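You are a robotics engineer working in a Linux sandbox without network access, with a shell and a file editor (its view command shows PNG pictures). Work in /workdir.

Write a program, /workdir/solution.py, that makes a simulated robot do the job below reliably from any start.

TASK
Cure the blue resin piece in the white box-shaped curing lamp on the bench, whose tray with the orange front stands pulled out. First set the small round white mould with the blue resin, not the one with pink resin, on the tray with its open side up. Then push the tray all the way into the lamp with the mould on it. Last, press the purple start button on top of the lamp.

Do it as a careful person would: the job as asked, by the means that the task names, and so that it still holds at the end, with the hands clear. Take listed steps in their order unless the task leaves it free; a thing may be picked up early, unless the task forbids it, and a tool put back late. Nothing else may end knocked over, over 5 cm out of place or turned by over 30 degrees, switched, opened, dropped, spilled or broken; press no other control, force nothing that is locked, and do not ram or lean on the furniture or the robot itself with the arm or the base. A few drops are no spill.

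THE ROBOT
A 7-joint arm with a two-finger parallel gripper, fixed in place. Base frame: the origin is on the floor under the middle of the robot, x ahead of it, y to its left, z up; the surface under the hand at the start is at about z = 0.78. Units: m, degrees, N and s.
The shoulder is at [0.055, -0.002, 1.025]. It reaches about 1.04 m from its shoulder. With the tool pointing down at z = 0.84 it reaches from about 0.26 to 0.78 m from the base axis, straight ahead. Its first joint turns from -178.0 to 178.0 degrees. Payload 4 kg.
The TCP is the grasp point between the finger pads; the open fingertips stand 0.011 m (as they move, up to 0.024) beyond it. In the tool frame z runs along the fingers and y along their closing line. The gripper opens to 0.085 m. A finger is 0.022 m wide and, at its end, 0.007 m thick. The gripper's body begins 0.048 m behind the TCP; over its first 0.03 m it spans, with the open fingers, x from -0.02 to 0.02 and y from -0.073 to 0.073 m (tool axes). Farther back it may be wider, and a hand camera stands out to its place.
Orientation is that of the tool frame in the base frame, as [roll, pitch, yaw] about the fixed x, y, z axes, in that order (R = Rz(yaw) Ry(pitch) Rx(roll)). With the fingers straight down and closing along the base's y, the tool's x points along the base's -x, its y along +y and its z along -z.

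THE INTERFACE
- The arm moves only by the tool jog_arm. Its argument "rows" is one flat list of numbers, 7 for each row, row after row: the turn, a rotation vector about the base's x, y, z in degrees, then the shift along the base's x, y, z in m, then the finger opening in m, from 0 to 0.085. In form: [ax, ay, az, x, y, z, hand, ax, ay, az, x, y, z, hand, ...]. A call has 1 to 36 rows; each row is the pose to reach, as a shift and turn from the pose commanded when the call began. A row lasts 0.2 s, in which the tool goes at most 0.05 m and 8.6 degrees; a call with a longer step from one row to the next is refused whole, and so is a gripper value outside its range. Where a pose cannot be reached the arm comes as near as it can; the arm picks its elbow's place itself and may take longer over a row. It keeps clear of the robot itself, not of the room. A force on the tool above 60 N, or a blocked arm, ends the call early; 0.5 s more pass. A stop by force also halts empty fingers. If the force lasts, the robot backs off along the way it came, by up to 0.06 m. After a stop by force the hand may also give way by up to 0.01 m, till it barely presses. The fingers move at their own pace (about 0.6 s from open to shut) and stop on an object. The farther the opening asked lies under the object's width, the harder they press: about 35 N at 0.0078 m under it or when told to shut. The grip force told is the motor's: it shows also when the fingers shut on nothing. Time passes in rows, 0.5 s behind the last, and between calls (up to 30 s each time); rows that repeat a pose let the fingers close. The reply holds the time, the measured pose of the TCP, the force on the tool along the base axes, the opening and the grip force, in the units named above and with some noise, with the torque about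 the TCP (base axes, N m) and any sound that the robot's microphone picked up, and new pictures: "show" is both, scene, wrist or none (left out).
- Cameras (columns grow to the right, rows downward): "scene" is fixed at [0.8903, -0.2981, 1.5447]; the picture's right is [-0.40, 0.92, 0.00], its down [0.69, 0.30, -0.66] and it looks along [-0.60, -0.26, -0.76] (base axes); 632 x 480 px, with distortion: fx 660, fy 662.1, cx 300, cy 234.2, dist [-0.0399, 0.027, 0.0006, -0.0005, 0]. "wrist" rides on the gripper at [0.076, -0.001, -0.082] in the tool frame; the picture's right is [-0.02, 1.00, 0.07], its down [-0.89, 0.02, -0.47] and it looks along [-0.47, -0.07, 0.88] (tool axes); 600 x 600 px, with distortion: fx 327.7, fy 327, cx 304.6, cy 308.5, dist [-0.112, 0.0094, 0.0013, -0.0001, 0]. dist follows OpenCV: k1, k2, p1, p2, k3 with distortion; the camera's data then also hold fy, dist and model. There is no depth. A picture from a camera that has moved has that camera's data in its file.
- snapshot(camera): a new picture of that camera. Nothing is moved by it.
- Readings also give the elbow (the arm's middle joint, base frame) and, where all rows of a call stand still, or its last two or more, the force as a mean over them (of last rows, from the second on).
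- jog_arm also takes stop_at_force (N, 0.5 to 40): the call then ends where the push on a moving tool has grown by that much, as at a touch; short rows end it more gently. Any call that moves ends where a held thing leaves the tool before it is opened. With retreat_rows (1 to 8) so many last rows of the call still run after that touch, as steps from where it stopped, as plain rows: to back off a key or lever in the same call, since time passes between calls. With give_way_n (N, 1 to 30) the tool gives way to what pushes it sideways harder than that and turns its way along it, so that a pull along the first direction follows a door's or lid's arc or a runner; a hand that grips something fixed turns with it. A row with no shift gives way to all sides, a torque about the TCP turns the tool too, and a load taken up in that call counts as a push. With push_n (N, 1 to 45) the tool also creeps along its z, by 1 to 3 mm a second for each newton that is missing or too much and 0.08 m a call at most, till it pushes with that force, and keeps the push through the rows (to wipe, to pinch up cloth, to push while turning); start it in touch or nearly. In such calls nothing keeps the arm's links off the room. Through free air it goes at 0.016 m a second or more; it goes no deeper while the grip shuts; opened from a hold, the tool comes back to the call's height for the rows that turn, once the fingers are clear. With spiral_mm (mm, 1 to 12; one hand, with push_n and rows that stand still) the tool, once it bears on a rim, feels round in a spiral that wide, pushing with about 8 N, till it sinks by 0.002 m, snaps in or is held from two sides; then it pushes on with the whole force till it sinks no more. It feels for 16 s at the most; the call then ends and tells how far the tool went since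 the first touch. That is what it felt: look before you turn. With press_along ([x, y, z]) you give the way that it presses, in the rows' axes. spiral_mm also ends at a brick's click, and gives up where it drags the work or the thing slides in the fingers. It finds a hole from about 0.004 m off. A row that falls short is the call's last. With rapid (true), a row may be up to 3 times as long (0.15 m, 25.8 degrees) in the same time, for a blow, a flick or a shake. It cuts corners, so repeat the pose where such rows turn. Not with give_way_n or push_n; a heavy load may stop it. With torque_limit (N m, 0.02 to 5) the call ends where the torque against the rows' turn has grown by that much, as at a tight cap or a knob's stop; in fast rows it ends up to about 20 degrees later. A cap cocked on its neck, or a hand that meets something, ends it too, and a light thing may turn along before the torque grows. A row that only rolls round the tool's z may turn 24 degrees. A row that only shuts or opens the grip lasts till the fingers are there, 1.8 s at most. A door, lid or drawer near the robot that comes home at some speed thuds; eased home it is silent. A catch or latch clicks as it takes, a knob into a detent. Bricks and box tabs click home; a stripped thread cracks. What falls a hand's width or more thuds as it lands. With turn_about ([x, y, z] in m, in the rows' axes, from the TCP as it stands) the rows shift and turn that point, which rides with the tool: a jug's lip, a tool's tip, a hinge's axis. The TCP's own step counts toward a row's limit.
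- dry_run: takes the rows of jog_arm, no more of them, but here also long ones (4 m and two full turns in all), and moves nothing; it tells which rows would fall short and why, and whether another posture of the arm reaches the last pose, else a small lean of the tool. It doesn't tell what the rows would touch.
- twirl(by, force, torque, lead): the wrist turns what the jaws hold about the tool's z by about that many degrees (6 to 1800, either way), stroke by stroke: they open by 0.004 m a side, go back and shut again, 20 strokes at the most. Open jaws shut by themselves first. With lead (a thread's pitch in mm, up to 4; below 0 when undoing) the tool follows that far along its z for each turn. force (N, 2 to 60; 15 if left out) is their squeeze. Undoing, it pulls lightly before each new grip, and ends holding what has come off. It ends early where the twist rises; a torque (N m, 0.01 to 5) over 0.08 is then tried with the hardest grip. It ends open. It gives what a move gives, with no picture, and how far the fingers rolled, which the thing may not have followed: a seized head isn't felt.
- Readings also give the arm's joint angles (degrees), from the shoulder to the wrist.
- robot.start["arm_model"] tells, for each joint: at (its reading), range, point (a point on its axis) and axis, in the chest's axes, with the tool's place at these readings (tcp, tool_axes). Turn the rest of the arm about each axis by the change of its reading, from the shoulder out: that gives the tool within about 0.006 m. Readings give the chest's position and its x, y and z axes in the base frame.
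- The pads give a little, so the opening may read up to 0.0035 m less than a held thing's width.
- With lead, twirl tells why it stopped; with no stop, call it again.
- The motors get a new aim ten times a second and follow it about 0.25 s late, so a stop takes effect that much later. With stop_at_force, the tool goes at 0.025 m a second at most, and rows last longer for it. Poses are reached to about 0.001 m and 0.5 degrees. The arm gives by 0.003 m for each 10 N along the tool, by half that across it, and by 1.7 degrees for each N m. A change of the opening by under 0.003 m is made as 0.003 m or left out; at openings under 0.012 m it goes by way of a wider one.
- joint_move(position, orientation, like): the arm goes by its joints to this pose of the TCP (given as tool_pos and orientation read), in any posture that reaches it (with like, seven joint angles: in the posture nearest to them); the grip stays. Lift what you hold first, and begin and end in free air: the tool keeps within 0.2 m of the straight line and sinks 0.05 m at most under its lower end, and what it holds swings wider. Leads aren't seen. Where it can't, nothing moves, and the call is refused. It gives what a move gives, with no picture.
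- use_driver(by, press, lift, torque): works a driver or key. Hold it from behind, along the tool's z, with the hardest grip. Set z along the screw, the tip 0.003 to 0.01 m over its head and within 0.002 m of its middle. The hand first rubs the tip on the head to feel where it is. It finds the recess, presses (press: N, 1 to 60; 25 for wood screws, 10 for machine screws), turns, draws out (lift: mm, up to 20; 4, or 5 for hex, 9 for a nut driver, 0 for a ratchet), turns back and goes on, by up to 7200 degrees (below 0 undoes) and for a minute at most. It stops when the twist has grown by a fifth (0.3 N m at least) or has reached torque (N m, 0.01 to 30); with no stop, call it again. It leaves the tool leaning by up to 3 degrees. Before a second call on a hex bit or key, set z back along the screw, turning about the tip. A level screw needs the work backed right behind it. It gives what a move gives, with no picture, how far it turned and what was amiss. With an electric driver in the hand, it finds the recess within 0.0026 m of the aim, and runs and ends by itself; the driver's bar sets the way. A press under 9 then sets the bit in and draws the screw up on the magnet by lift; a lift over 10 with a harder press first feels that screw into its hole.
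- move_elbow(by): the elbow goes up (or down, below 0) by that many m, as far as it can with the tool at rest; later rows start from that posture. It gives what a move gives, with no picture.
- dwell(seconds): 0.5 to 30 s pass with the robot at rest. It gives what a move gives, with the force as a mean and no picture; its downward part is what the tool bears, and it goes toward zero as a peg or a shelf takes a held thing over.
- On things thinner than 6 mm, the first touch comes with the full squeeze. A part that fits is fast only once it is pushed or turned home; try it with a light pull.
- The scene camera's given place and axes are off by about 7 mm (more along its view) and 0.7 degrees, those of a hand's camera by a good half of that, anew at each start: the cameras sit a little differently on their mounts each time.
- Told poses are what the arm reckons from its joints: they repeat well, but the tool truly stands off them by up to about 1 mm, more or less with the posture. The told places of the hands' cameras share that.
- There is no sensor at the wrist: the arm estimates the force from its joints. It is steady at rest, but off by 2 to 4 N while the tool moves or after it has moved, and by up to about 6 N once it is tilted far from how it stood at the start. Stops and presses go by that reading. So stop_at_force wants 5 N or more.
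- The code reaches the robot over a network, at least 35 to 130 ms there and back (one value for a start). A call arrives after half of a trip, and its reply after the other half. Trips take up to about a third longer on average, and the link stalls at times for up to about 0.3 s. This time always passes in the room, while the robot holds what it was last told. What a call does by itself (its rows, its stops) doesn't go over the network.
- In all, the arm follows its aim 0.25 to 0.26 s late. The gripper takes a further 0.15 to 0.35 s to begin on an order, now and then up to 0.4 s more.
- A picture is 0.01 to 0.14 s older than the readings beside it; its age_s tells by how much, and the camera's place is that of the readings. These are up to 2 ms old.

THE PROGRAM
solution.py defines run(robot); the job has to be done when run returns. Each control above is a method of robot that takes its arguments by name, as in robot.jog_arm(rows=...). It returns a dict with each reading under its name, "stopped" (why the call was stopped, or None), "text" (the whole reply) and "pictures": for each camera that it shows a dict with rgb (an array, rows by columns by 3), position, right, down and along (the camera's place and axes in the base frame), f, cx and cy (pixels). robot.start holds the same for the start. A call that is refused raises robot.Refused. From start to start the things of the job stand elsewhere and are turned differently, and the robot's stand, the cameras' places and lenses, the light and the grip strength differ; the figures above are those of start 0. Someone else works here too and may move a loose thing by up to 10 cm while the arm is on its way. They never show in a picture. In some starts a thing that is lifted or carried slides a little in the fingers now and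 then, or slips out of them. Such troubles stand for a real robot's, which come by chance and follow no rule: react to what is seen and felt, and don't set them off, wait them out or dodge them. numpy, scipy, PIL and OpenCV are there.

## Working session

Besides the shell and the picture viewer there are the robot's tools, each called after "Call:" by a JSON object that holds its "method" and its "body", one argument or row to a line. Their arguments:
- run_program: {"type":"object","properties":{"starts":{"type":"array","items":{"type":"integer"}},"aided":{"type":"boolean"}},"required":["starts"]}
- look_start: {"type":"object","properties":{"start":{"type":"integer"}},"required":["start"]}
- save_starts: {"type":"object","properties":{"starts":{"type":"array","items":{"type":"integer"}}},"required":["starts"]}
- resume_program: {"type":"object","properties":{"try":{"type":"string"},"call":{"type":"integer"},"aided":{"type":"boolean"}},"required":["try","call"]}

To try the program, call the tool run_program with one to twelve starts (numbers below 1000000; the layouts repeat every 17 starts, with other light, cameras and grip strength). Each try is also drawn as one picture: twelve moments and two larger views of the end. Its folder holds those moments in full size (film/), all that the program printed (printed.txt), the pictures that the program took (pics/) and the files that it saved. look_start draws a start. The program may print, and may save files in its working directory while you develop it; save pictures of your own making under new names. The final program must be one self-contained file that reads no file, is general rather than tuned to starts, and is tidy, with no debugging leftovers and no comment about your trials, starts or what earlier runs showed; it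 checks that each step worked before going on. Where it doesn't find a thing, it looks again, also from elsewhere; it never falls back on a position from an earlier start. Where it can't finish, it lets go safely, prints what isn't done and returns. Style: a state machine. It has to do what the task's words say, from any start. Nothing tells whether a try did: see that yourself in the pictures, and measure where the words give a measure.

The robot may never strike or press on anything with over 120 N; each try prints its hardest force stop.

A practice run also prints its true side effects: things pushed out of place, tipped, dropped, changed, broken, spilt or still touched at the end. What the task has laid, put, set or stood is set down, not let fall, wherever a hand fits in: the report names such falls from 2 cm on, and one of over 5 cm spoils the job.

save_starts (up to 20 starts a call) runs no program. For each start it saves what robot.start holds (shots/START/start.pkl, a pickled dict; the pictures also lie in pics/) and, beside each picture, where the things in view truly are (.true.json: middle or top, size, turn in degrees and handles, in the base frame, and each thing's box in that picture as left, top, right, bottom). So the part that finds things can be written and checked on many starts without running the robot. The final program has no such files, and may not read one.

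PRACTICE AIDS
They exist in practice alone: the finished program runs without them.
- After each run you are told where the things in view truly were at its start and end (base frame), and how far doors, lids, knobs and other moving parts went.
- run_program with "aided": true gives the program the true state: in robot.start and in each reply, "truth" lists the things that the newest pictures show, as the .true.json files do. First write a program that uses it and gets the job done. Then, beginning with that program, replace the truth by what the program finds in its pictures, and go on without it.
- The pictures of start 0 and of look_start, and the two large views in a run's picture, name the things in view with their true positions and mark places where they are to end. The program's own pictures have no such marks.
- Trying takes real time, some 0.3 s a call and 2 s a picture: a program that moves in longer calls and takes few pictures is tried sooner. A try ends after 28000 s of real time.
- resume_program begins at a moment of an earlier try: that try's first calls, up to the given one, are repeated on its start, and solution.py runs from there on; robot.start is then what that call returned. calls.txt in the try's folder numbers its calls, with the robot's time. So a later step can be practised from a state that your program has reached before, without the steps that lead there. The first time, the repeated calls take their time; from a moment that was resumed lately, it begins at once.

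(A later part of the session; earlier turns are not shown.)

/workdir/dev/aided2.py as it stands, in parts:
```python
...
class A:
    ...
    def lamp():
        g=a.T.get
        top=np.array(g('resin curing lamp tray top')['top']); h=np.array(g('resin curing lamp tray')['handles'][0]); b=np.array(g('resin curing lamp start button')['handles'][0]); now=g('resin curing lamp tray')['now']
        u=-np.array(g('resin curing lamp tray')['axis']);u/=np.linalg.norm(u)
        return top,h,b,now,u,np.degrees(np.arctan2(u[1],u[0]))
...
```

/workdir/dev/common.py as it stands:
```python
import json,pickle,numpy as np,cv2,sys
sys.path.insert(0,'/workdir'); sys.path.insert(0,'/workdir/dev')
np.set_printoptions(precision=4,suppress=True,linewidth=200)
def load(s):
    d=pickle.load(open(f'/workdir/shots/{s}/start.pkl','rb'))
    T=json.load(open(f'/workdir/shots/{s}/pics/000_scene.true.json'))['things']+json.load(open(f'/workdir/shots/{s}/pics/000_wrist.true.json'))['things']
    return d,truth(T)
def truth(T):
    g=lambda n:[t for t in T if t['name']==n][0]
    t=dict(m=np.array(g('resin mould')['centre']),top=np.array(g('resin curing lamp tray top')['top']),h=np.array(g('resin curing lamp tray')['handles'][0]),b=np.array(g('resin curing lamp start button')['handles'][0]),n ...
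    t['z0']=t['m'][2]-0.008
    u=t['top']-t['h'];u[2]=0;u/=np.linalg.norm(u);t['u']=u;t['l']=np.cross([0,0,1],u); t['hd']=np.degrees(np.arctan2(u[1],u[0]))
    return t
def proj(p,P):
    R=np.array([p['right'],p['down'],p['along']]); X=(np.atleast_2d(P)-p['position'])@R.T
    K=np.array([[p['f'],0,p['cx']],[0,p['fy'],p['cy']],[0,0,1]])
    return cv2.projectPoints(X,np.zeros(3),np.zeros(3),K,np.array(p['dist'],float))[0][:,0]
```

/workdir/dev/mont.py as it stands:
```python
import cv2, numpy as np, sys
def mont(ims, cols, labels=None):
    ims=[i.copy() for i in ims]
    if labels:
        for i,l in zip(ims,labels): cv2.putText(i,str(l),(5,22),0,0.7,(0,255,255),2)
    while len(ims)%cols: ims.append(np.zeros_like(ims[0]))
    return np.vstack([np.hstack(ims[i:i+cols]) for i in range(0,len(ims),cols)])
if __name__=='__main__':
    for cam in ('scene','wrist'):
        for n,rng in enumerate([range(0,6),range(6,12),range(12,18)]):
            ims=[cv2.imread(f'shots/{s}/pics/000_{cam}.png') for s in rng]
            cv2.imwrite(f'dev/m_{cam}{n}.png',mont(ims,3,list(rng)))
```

```bash
cd /workdir; mkdir -p parts; cat > parts/a_head.py <<'E'
"""Cure the blue resin: set its mould on the lamp's tray, push the tray in, press start.

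Lengths are in metres and angles in degrees. A hand attitude is a heading (the way that
the hand camera's side faces) and a lean (how far the fingers point that way from
straight down). The closing line of the fingers is always level.
"""
from collections import namedtuple

import cv2
import numpy as np
from scipy.optimize import least_squares
from scipy.spatial import cKDTree
from scipy.spatial.transform import Rotation

UP = np.array([0.0, 0.0, 1.0])
NOMINAL_BENCH = 0.78

# The mould.
MOULD_RADIUS = 0.028
MOULD_HEIGHT = 0.016
RESIN_HEIGHT = 0.009

# The lamp, as (inward, left, up) from the bench under the middle of the tray's front.
FRONT_BOX = ((-0.002, 0.002), (-0.074, 0.074), (0.004, 0.056))
HANDLE_BOX = ((-0.037, 0.0), (-0.035, 0.035), (0.031, 0.039))
TRAY_MIDDLE = np.array([0.067, 0.0, 0.010])
# These hold for the shut tray; its opening adds to the inward coordinate.
HOUSING_BOX = ((-0.008, 0.158), (-0.100, 0.100), (0.0, 0.085))
BUTTON_MIDDLE = np.array([0.027, -0.060, 0.0875])
BUTTON_HALF_HEIGHT = 0.0025
DISPLAY_BOX = ((0.016, 0.038), (-0.012, 0.052), (0.085, 0.085))


def direction(heading):
    return np.array([np.cos(np.radians(heading)), np.sin(np.radians(heading)), 0.0])


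def wrap(angle):
    return (angle + 180.0) % 360.0 - 180.0


def level_distance(a, b):
    return np.linalg.norm((np.asarray(a) - b)[..., :2], axis=-1)


def box_points(box, spacing=np.inf):
    """A lattice that fills a box; its corners if no spacing is given."""
    axes = [np.linspace(lo, hi, 2 + int((hi - lo) / spacing)) for lo, hi in box]
    return np.stack(np.meshgrid(*axes, indexing="ij"), axis=-1).reshape(-1, 3)


def level_grid(centre, radius, cell):
    steps = np.arange(-round(radius / cell), round(radius / cell) + 1) * cell
    x, y = np.meshgrid(steps, steps, indexing="ij")
    return np.stack([x, y, np.zeros_like(x)], axis=-1) + centre


E
cat > parts/b_vision.py <<'E'
# --------------------------------------------------------------------------- seeing

class View:
    """A picture with its camera. `mount` corrects the camera's told place and axes."""

    def __init__(self, picture, mount=np.zeros(6)):
        self.picture = picture
        self.rgb = picture["rgb"]
        self.focal = np.array([picture["f"], picture.get("fy", picture["f"])])
        self.centre = np.array([picture["cx"], picture["cy"]])
        self.dist = np.array(picture.get("dist", np.zeros(5)), float)
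        told = np.array([picture["right"], picture["down"], picture["along"]]).T
        self.position = picture["position"] + told @ mount[:3]
        self.axes = told @ cv2.Rodrigues(mount[3:])[0]

    def ideal(self, points):
        """Distortion-free picture coordinates of points, for a focal length of one."""
        local = (np.asarray(points) - self.position) @ self.axes
        return local[..., :2] / np.maximum(local[..., 2:], 1e-4)

    def rays(self, ideal):
        return np.concatenate([ideal, np.ones_like(ideal[..., :1])], axis=-1) @ self.axes.T

    def on_level(self, ideal, z):
        ray = self.rays(ideal)
        return self.position + ray * (z - self.position[2]) / ray[..., 2:]

    def sample(self, grid):
        """The colours at a 2-D grid of points, and which of the points are in the picture."""
        x, y = np.moveaxis(np.clip(self.ideal(grid), -3, 3).astype(np.float32), -1, 0)
        k1, k2, p1, p2, k3 = self.dist.astype(np.float32)
        r2 = x * x + y * y
        gain = 1 + r2 * (k1 + r2 * (k2 + r2 * k3))
        col = (x * gain + 2 * p1 * x * y + p2 * (r2 + 2 * x * x)) * self.focal[0] + self.centre[0]
        row = (y * gain + 2 * p2 * x * y + p1 * (r2 + 2 * y * y)) * self.focal[1] + self.centre[1]
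        rows, cols = self.rgb.shape[:2]
        seen = (r2 < 3) & (col >= 0) & (col <= cols - 1) & (row >= 0) & (row <= rows - 1)
        colours = cv2.remap(self.rgb.astype(np.float32), col.astype(np.float32),
                            row.astype(np.float32), cv2.INTER_LINEAR,
                            borderMode=cv2.BORDER_REPLICATE)
        return colours, seen


# A small round patch of colour on white: its radius, the ring of white round it, its height
# over the bench, and the range of its hue once that white is taken as neutral.
Spot = namedtuple("Spot", "radius ring height hues")
RESIN = Spot(0.007, (0.010, 0.025), RESIN_HEIGHT, (185, 242))
BUTTON = Spot(0.009, (0.015, 0.026), BUTTON_MIDDLE[2], (250, 310))


def tint(colours):
    """How much bluer than yellow a colour is; both spots stand out from white by it."""
    logs = np.log(colours + 8)
    return logs[..., 2] - (logs[..., 0] + logs[..., 1]) / 2


def ring_mean(image, inner, outer, cell):
    radii = level_distance(level_grid(0, outer, cell), 0)
    kernel = ((radii >= inner) & (radii <= outer)).astype(np.float32)
    return cv2.filter2D(image, -1, kernel / kernel.sum())


def examine_spot(view, spot, place):
    """(score, exact middle) if a spot of this kind lies at about this place, else None."""
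    cell = 0.0005
    grid = level_grid(place, spot.ring[1], cell)
    colours, seen = view.sample(grid)
    radii = level_distance(grid, place)
    core, ring = radii < 0.7 * spot.radius, (radii > spot.ring[0]) & (radii < spot.ring[1])
    if not seen[radii < spot.ring[0]].all():
        return None
    white = np.median(colours[ring], axis=0)
    excess = tint(colours) - tint(white)
    peak = np.percentile(excess[core], 75)
    if peak < 0.08 or white.mean() < max(70, np.median(view.rgb[::8, ::8])):
        return None
    if white.min() < 0.65 * white.max() or np.mean(np.abs(excess[ring]) > 0.4 * peak) > 0.15:
        return None
    if np.mean(colours[ring].mean(axis=1) < 0.5 * white.mean()) > 0.25:
        return None
    patch = (excess > 0.45 * peak) & (radii < 1.2 * spot.ring[0])
    shade = np.median(colours[patch], axis=0) / white
    hue = cv2.cvtColor(shade.reshape(1, 1, 3), cv2.COLOR_RGB2HSV)[0, 0, 0]
    moments = cv2.moments(cv2.convexHull(grid[patch][:, :2].astype(np.float32) * 1000))
    area = moments["m00"] * 1e-6
    size = np.sqrt(area / np.pi) / spot.radius
    if not (spot.hues[0] < hue < spot.hues[1] and 0.65 < size < 1.6):
        return None
    if patch.sum() * cell ** 2 < 0.65 * area:
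        return None
    middle = np.array([moments["m10"], moments["m01"]]) / moments["m00"] / 1000
    return min(peak, 0.5) / (0.05 + excess[ring].std()), np.append(middle, place[2])


def find_spot(view, spot, around, radius):
    """The middle of the likeliest such spot on the level of `around` and near it, or None."""
    cell = 0.002
    grid = level_grid(around, radius + spot.ring[1], cell)
    colours, seen = view.sample(grid)
    tints = tint(colours)
    surround = ring_mean(tints, *spot.ring, cell)
    spread = np.sqrt(np.maximum(ring_mean(tints ** 2, *spot.ring, cell) - surround ** 2, 0))
    response = ring_mean(tints, 0, spot.radius, cell) - surround - spread
    response[~seen | (level_distance(grid, around) > radius)] = 0
    peaks = (response > 0.04) & (response == cv2.dilate(response, np.ones((9, 9))))
    places = grid[peaks][np.argsort(-response[peaks])[:40]]
    found = [hit for hit in (examine_spot(view, spot, place) for place in places) if hit]
    return max(found, key=lambda hit: hit[0])[1] if found else None


class Lamp(namedtuple("Lamp", "x y bench heading opening")):
    """Where the tray's front stands, which way the tray slides in and how far it is out."""

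    @property
    def inward(self):
        return direction(self.heading)

    @property
    def axes(self):
        return np.array([self.inward, direction(self.heading + 90), UP])

    @property
    def button(self):
        return self.on_housing(BUTTON_MIDDLE)

    def on_tray(self, local):
        return np.asarray(local) @ self.axes + self[:3]

    def on_housing(self, local):
        return self.on_tray(local) + self.opening * self.inward

    def local(self, points):
        return (np.asarray(points) - self[:3]) @ self.axes.T

    @classmethod
    def from_button(cls, button, heading, opening):
        return cls(*(button - cls(0, 0, 0, heading, opening).button), heading, opening)


def orangeness(colours):
    """The colours' chroma where their hue is orange, else zero."""
    red, green, blue = np.moveaxis(colours, -1, 0)
    return np.clip(np.minimum(red - blue, 4 * (red - green)), 0, None)


def guess_lamp(view, button):
    """The lamp with this button whose orange front and white top suit the picture best."""
    white = np.median(view.sample(level_grid(button, 0.025, 0.002))[0], axis=(0, 1))
    balance = (white.mean() / white).astype(np.float32)
    face = box_points(((0, 0), (-0.07, 0.07), (0.012, 0.05)), 0.01)
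    top = box_points(((0.005, 0.08), (-0.088, 0.088), (0.085, 0.085)), 0.02)
    lamps = [Lamp.from_button(button, heading, opening)
             for heading in range(-180, 180, 3) for opening in np.arange(0, 0.145, 0.008)]
    colours, seen = view.sample(np.array([lamp.on_tray(face) for lamp in lamps]))
    colours *= balance
    orange = np.clip(3 * orangeness(colours) / (colours[..., 0] + 20) - 0.6, 0, 1)
    score = (orange * seen).mean(axis=1)
    colours, _ = view.sample(np.array([lamp.on_housing(top) for lamp in lamps]))
    score *= (colours.min(axis=-1) > 0.6 * white.min()).mean(axis=1)
    return lamps[score.argmax()] if score.max() > 0.25 else None


def front_outline(view, lamp):
    """Ideal picture points all round the orange front near where `lamp` has it, or None."""
    corners = view.ideal(lamp.on_tray(box_points(FRONT_BOX)))
    cell = 0.5 / view.focal[0]
    low, high = np.clip([corners.min(axis=0) - 0.12, corners.max(axis=0) + 0.12], -1.7, 1.7)
    if (high - low).min() < 0.1:
        return None
    grid = np.stack(np.meshgrid(*(np.arange(a, b, cell) for a, b in zip(low, high))), axis=-1)
    colours, seen = view.sample(view.position + view.rays(grid))
    chroma = cv2.GaussianBlur(orangeness(colours), (0, 0), 1.0)
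    expected = np.zeros(chroma.shape, np.uint8)
    cv2.fillConvexPoly(expected, cv2.convexHull(((corners - low) / cell).astype(np.int32)), 1)
    inside, outside = np.median(chroma[expected > 0]), np.median(chroma[expected == 0])
    if not inside > outside + 20:
        return None
    count, labels = cv2.connectedComponents((chroma > 0.45 * inside + 0.55 * outside).astype(np.uint8))
    sizes = np.bincount(labels.ravel(), minlength=count)
    belongs = (np.bincount(labels[expected > 0], minlength=count) > 0.4 * sizes) & (sizes > 40)
    front = belongs[labels] & (labels > 0)
    if front.sum() < 0.3 * expected.sum() or not seen[front].all():
        return None
    hull = cv2.convexHull(grid[front].astype(np.float32))[:, 0]
    hull = np.vstack([hull, hull[:1]])
    lengths = np.append(0, np.cumsum(np.linalg.norm(np.diff(hull, axis=0), axis=1)))
    stations = np.linspace(0, lengths[-1], 60, endpoint=False)
    return np.stack([np.interp(stations, lengths, hull[:, i]) for i in (0, 1)], axis=1)


def outline_misfit(view, lamp, outline):
    """How far each outline point lies outside the front's silhouette, in pixels."""
    corners = view.ideal(lamp.on_tray(box_points(FRONT_BOX)))
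    polygon = corners[cv2.convexHull(corners.astype(np.float32), returnPoints=False)[:, 0]]
    edges = np.roll(polygon, -1, axis=0) - polygon
    normals = edges[:, ::-1] * [1, -1] / np.linalg.norm(edges, axis=1, keepdims=True)
    return (outline @ normals.T - (polygon * normals).sum(axis=1)).max(axis=1) * view.focal[0]


E
cat > dev/build.sh <<'E'
cd /workdir; cat parts/*.py > dev/sol.py
E
sh dev/build.sh
cat > dev/t_start.py <<'E'
from common import *
import sol,time
from sol import *
res={}
t0=time.time()
for s in range(80):
    d,t=load(s)
    for c,p in d['pictures'].items():
        v=View(p)
        for k,sp in (('m',RESIN),('b',BUTTON)):
            f=find_spot(v,sp,np.array([0.06,0,0.78+sp.height]),1.0)
            st='none' if f is None else 'ok' if level_distance(f,t[k])<0.06 else 'WRONG'
            res.setdefault((c,k,st),[]).append(s if st!='WRONG' else (s,f[:2].round(2).tolist()))
for k,v in sorted(res.items()): print(k,len(v),v if k[2]!='ok' else '')
print((time.time()-t0)/320)
E
cd dev; python3 t_start.py
```

```text
('scene', 'b', 'ok') 80 
('scene', 'm', 'WRONG') 2 [(4, [0.9, 0.08]), (47, [0.96, 0.08])]
('scene', 'm', 'ok') 78 
('wrist', 'b', 'none') 50 [0, 3, 4, 5, 7, 8, 9, 10, 11, 12, 13, 14, 18, 24, 25, 26, 27, 28, 29, 31, 32, 33, 34, 35, 37, 40, 41, 42, 43, 45, 46, 47, 50, 51, 52, 53, 54, 56, 58, 62, 63, 64, 68, 70, 71, 73, 74, 75, 77, 78]
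('wrist', 'b', 'ok') 30 
('wrist', 'm', 'WRONG') 12 [(6, [0.93, -0.0]), (7, [0.97, -0.01]), (14, [0.95, 0.18]), (22, [-0.06, -0.66]), (28, [0.95, 0.07]), (37, [0.92, 0.03]), (40, [0.66, -0.17]), (55, [-0.13, -0.6]), (58, [0.97, -0.01]), (63, [0.37, -0.46]), (70, [0.89, 0.05]), (75, [0.97, -0.01])]
('wrist', 'm', 'none') 3 [13, 45, 57]
('wrist', 'm', 'ok') 65 
0.1785021811723709
```

```bash
cd /workdir/dev; cat > calib.py <<'E'
from common import *
import sol,glob
from sol import *
runs=sorted(glob.glob('/workdir/runs/007_*'))
data=[]
for d in runs:
    log=pickle.load(open(d+'/log.pkl','rb')); t=truth(log[0][1]['truth'])
    obs=[]
    for tag,r in log:
        if tag not in('start','L0','L1','M'): continue
        p=r['pictures']['wrist']; v=View(p)
        b=find_spot(v,BUTTON,t['b']-[0,0,0.003],0.03); m=find_spot(v,RESIN,t['m'],0.03)
        lamp=Lamp.from_button(t['b']-[0,0,0.0025],t['hd'],t['now'])
        if tag=='L0':
            g=guess_lamp(v,b); print(d[-8:],'guess',np.array(g)-lamp)
        o=front_outline(v,lamp) if tag[0]=='L' else None
        if tag[0]=='L' and (o is None or b is None): print('miss',d,tag,o is None,b is None)
        f=lambda x: None if x is None or np.hypot(*v.ideal(x))>0.9 else v.ideal(x)
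        obs.append((p,f(b),f(m),o))
    data.append((t,obs))
def res(x,verbose=False):
    hw,zb,zt,th,tm,bz,rz=x[:7]
    sol.FRONT_BOX=((-th,th),(-hw,hw),(zb,zt))
    out=[]
    for i,(t,obs) in enumerate(data):
        y=x[7+i*14:21+i*14]; mount=y[:6]; 
        top=t['top']+[y[6],y[7],y[8]]; hd=t['hd']+y[9]*100; now=t['now']
        o0=top-tm*direction(hd)-[0,0,0.01]; lamp=Lamp(*o0,hd,now)
        B=lamp.on_housing([tm-0.04,-0.06,bz]); M=np.array([t['m'][0]+y[10],t['m'][1]+y[11],o0[2]+rz])
        out+= [mount[:3]/0.003,mount[3:]/0.006,y[6:9]/0.0004,[y[9]*100/0.4],y[10:12]/0.0004,[y[12]*100,y[13]]]
        eb=[];em=[];eo=[]
        for p,b,m,o in obs:
            v=View(p,mount)
            if b is not None: eb.append((v.ideal(B)-b)*v.focal)
            if m is not None: em.append((v.ideal(M)-m)*v.focal)
            if o is not None: eo.append(outline_misfit(v,lamp,o)-y[12]*100)
        out+=[np.concatenate(eb)/0.4,np.concatenate(em)/0.4,np.concatenate(eo)/1.2]
        if verbose: print(mount[:3]*1000,np.degrees(mount[3:]).round(2),(y[6:9]*1000).round(1),round(y[12]*100,2),[round(float(np.sqrt(np.mean(np.concatenate(e)**2))),2) for e in(eb,em,eo)],len(eb),len(em))
    return np.concatenate(out)
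x0=np.r_[0.074,0.004,0.056,0.002,0.067,0.0875,0.009,np.zeros(14*len(data))]
r=least_squares(res,x0,x_scale=0.001,loss='soft_l1',max_nfev=25); print(r.x[:7]); res(r.x,True)
E
python3 calib.py
```

```text
7_start1 guess [-0.0053 -0.0042 -0.0005  0.8185  0.003 ]
miss /workdir/runs/007_start1 L1 True False
_start14 guess [-0.0082 -0.0027 -0.0005  2.0272  0.0006]
miss /workdir/runs/007_start14 L1 True False
miss /workdir/runs/007_start14 L1 True False
7_start3 guess [ 0.0013  0.0022 -0.0005 -0.4122  0.0035]
7_start4 guess [-0.006  -0.0002 -0.0005  2.5878  0.003 ]
miss /workdir/runs/007_start4 L1 True False
miss /workdir/runs/007_start4 L1 True False
7_start5 guess [-0.0051 -0.0057 -0.0005  0.6569  0.0072]
miss /workdir/runs/007_start5 L1 True False
7_start7 guess [-0.0092 -0.0019 -0.0005  1.6366  0.0017]
miss /workdir/runs/007_start7 L1 True False
[0.0783 0.0049 0.0537 0.0025 0.0731 0.0872 0.0116]
[-2.3337 -0.2828 -2.0637] [-0.5  -0.13 -0.06] [ 0.4 -0.4  0.1] 0.74 [0.15, 0.2, 0.26] 4 6
[-0.6306 -3.0536 -0.7971] [-0.29 -0.19  0.09] [-1.1 -0.4 -0.3] 0.9 [0.58, 0.18, 0.18] 4 4
[-0.3024  3.562  -7.386 ] [-0.33  0.56 -0.28] [ 0.4 -0.2 -0. ] 0.61 [0.21, 0.27, 0.3] 4 8
[ 2.6228 -0.5696  2.3373] [-0.02  0.01  0.02] [0.2 0.2 0. ] 1.18 [0.14, 0.12, 0.18] 4 5
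[-4.475   2.7423  3.3685] [-0.4   0.01  0.48] [-0.9 -0.   0.2] 0.68 [0.2, 0.2, 0.28] 4 5
[-2.8957 -0.3224 -0.4286] [ 0.03 -0.06 -0.13] [-0.3 -0.3  0. ] 1.02 [0.19, 0.24, 0.26] 4 4
```

```bash
cd /workdir/dev; cat > t2.py <<'E'
from common import *
from sol import *
from mont import mont
tiles=[]
for s,c in [(4,'scene'),(47,'scene'),(6,'wrist'),(14,'wrist'),(22,'wrist'),(40,'wrist'),(55,'wrist'),(63,'wrist')]:
    d,t=load(s); v=View(d['pictures'][c]); f=find_spot(v,RESIN,np.array([0.06,0,0.789]),1.0)
    tiles.append(v.sample(level_grid(f,0.06,0.06/82))[0][:,:,::-1].astype(np.uint8))
a=mont(tiles,8)
ims=[r['pictures']['wrist']['rgb'][:,:,::-1] for s in(14,3) for tag,r in pickle.load(open(f'/workdir/runs/007_start{s}/log.pkl','rb')) if tag in('L0','L1')]
b=mont(ims,4); b=cv2.resize(b,(a.shape[1],a.shape[1]//2),interpolation=cv2.INTER_AREA)
cv2.imwrite('v.png',np.vstack([a,b]))
E
python3 t2.py
```

```text
(no output)
```

View /workdir/dev/v.png

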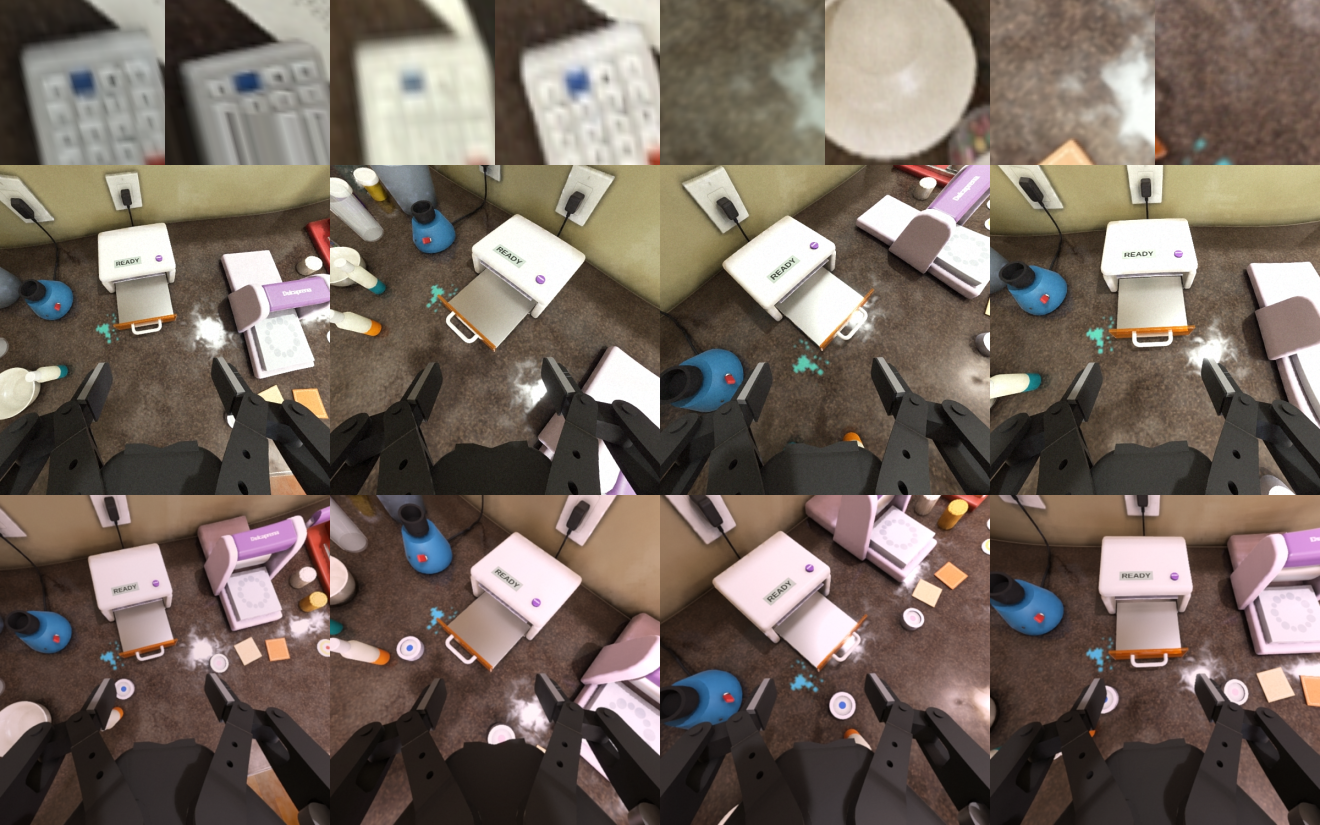

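```bash
cd /workdir; python3 - <<'E'
import re
s=open('parts/a_head.py').read()
s=s.replace("RESIN_HEIGHT = 0.009","RESIN_HEIGHT = 0.0116")
s=s.replace("FRONT_BOX = ((-0.002, 0.002), (-0.074, 0.074), (0.004, 0.056))","FRONT_BOX = ((-0.0025, 0.0025), (-0.0783, 0.0783), (0.005, 0.0537))")
s=s.replace("HANDLE_BOX = ((-0.037, 0.0), (-0.035, 0.035), (0.031, 0.039))","HANDLE_BOX = ((-0.030, 0.0), (-0.035, 0.035), (0.031, 0.039))\nHANDLE_MIDDLE = np.array([-0.0257, 0.0, 0.035])\nHANDLE_RADIUS = 0.004")
s=s.replace("[0.067, 0.0, 0.010]","[0.073, 0.0, 0.010]").replace("[0.027, -0.060, 0.0875]","[0.033, -0.060, 0.0872]")
open('parts/a_head.py','w').write(s)
E
sh dev/build.sh; cd dev; cat > t3.py <<'E'
from common import *
from sol import *
from mont import mont
tiles=[]
mounts={1:[-2.33,-.28,-2.06,-.5,-.13,-.06],7:[-2.9,-.32,-.43,.03,-.06,-.13]}
for s in (1,7):
    log=pickle.load(open(f'/workdir/runs/007_start{s}/log.pkl','rb')); t=truth(log[0][1]['truth'])
    m=np.array(mounts[s]); m[:3]/=1000; m[3:]=np.radians(m[3:])
    lamp=Lamp.from_button(t['b']-[0,0,0.0028],t['hd'],t['now'])
    for want in ('L2','end'):
        r=dict(log)[want]; v=View(r['pictures']['wrist'],m)
        x,y=np.meshgrid(np.arange(0.18,-0.04,-0.00075),np.arange(0.12,-0.12,-0.00075),indexing='ij')
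        im=v.sample(lamp.on_housing(np.stack([x,y,x*0+0.084],-1)))[0][:,:,::-1].astype(np.uint8).copy()
        for k in range(-2,9): cv2.line(im,(0,int((0.18-k*0.02)/0.00075)),(400,int((0.18-k*0.02)/0.00075)),(0,0,255) if k==0 else (0,160,0),1)
        for k in range(-6,7): cv2.line(im,(int((0.12-k*0.02)/0.00075),0),(int((0.12-k*0.02)/0.00075),400),(0,0,255) if k==0 else (0,160,0),1)
        tiles.append(im)
    print([ (x['name'],x.get('size'),x.get('foot_top_z')) for x in r['truth'] if x['name'] in('resin curing lamp','embossing roller','paint shaker','bead dish')])
cv2.imwrite('v.png',mont(tiles,4))
E
python3 t3.py
```

```text
[('resin curing lamp', [0.2, 0.16, 0.085], [0.772, 0.857]), ('paint shaker', [0.124, 0.124, 0.065], [0.772, 0.837]), ('bead dish', [0.125, 0.122, 0.039], [0.772, 0.811]), ('embossing roller', [0.2, 0.38, 0.125], [0.772, 0.897])]
[('resin curing lamp', [0.2, 0.16, 0.085], [0.782, 0.867]), ('paint shaker', [0.124, 0.124, 0.065], [0.782, 0.847]), ('embossing roller', [0.2, 0.38, 0.125], [0.782, 0.907])]
```

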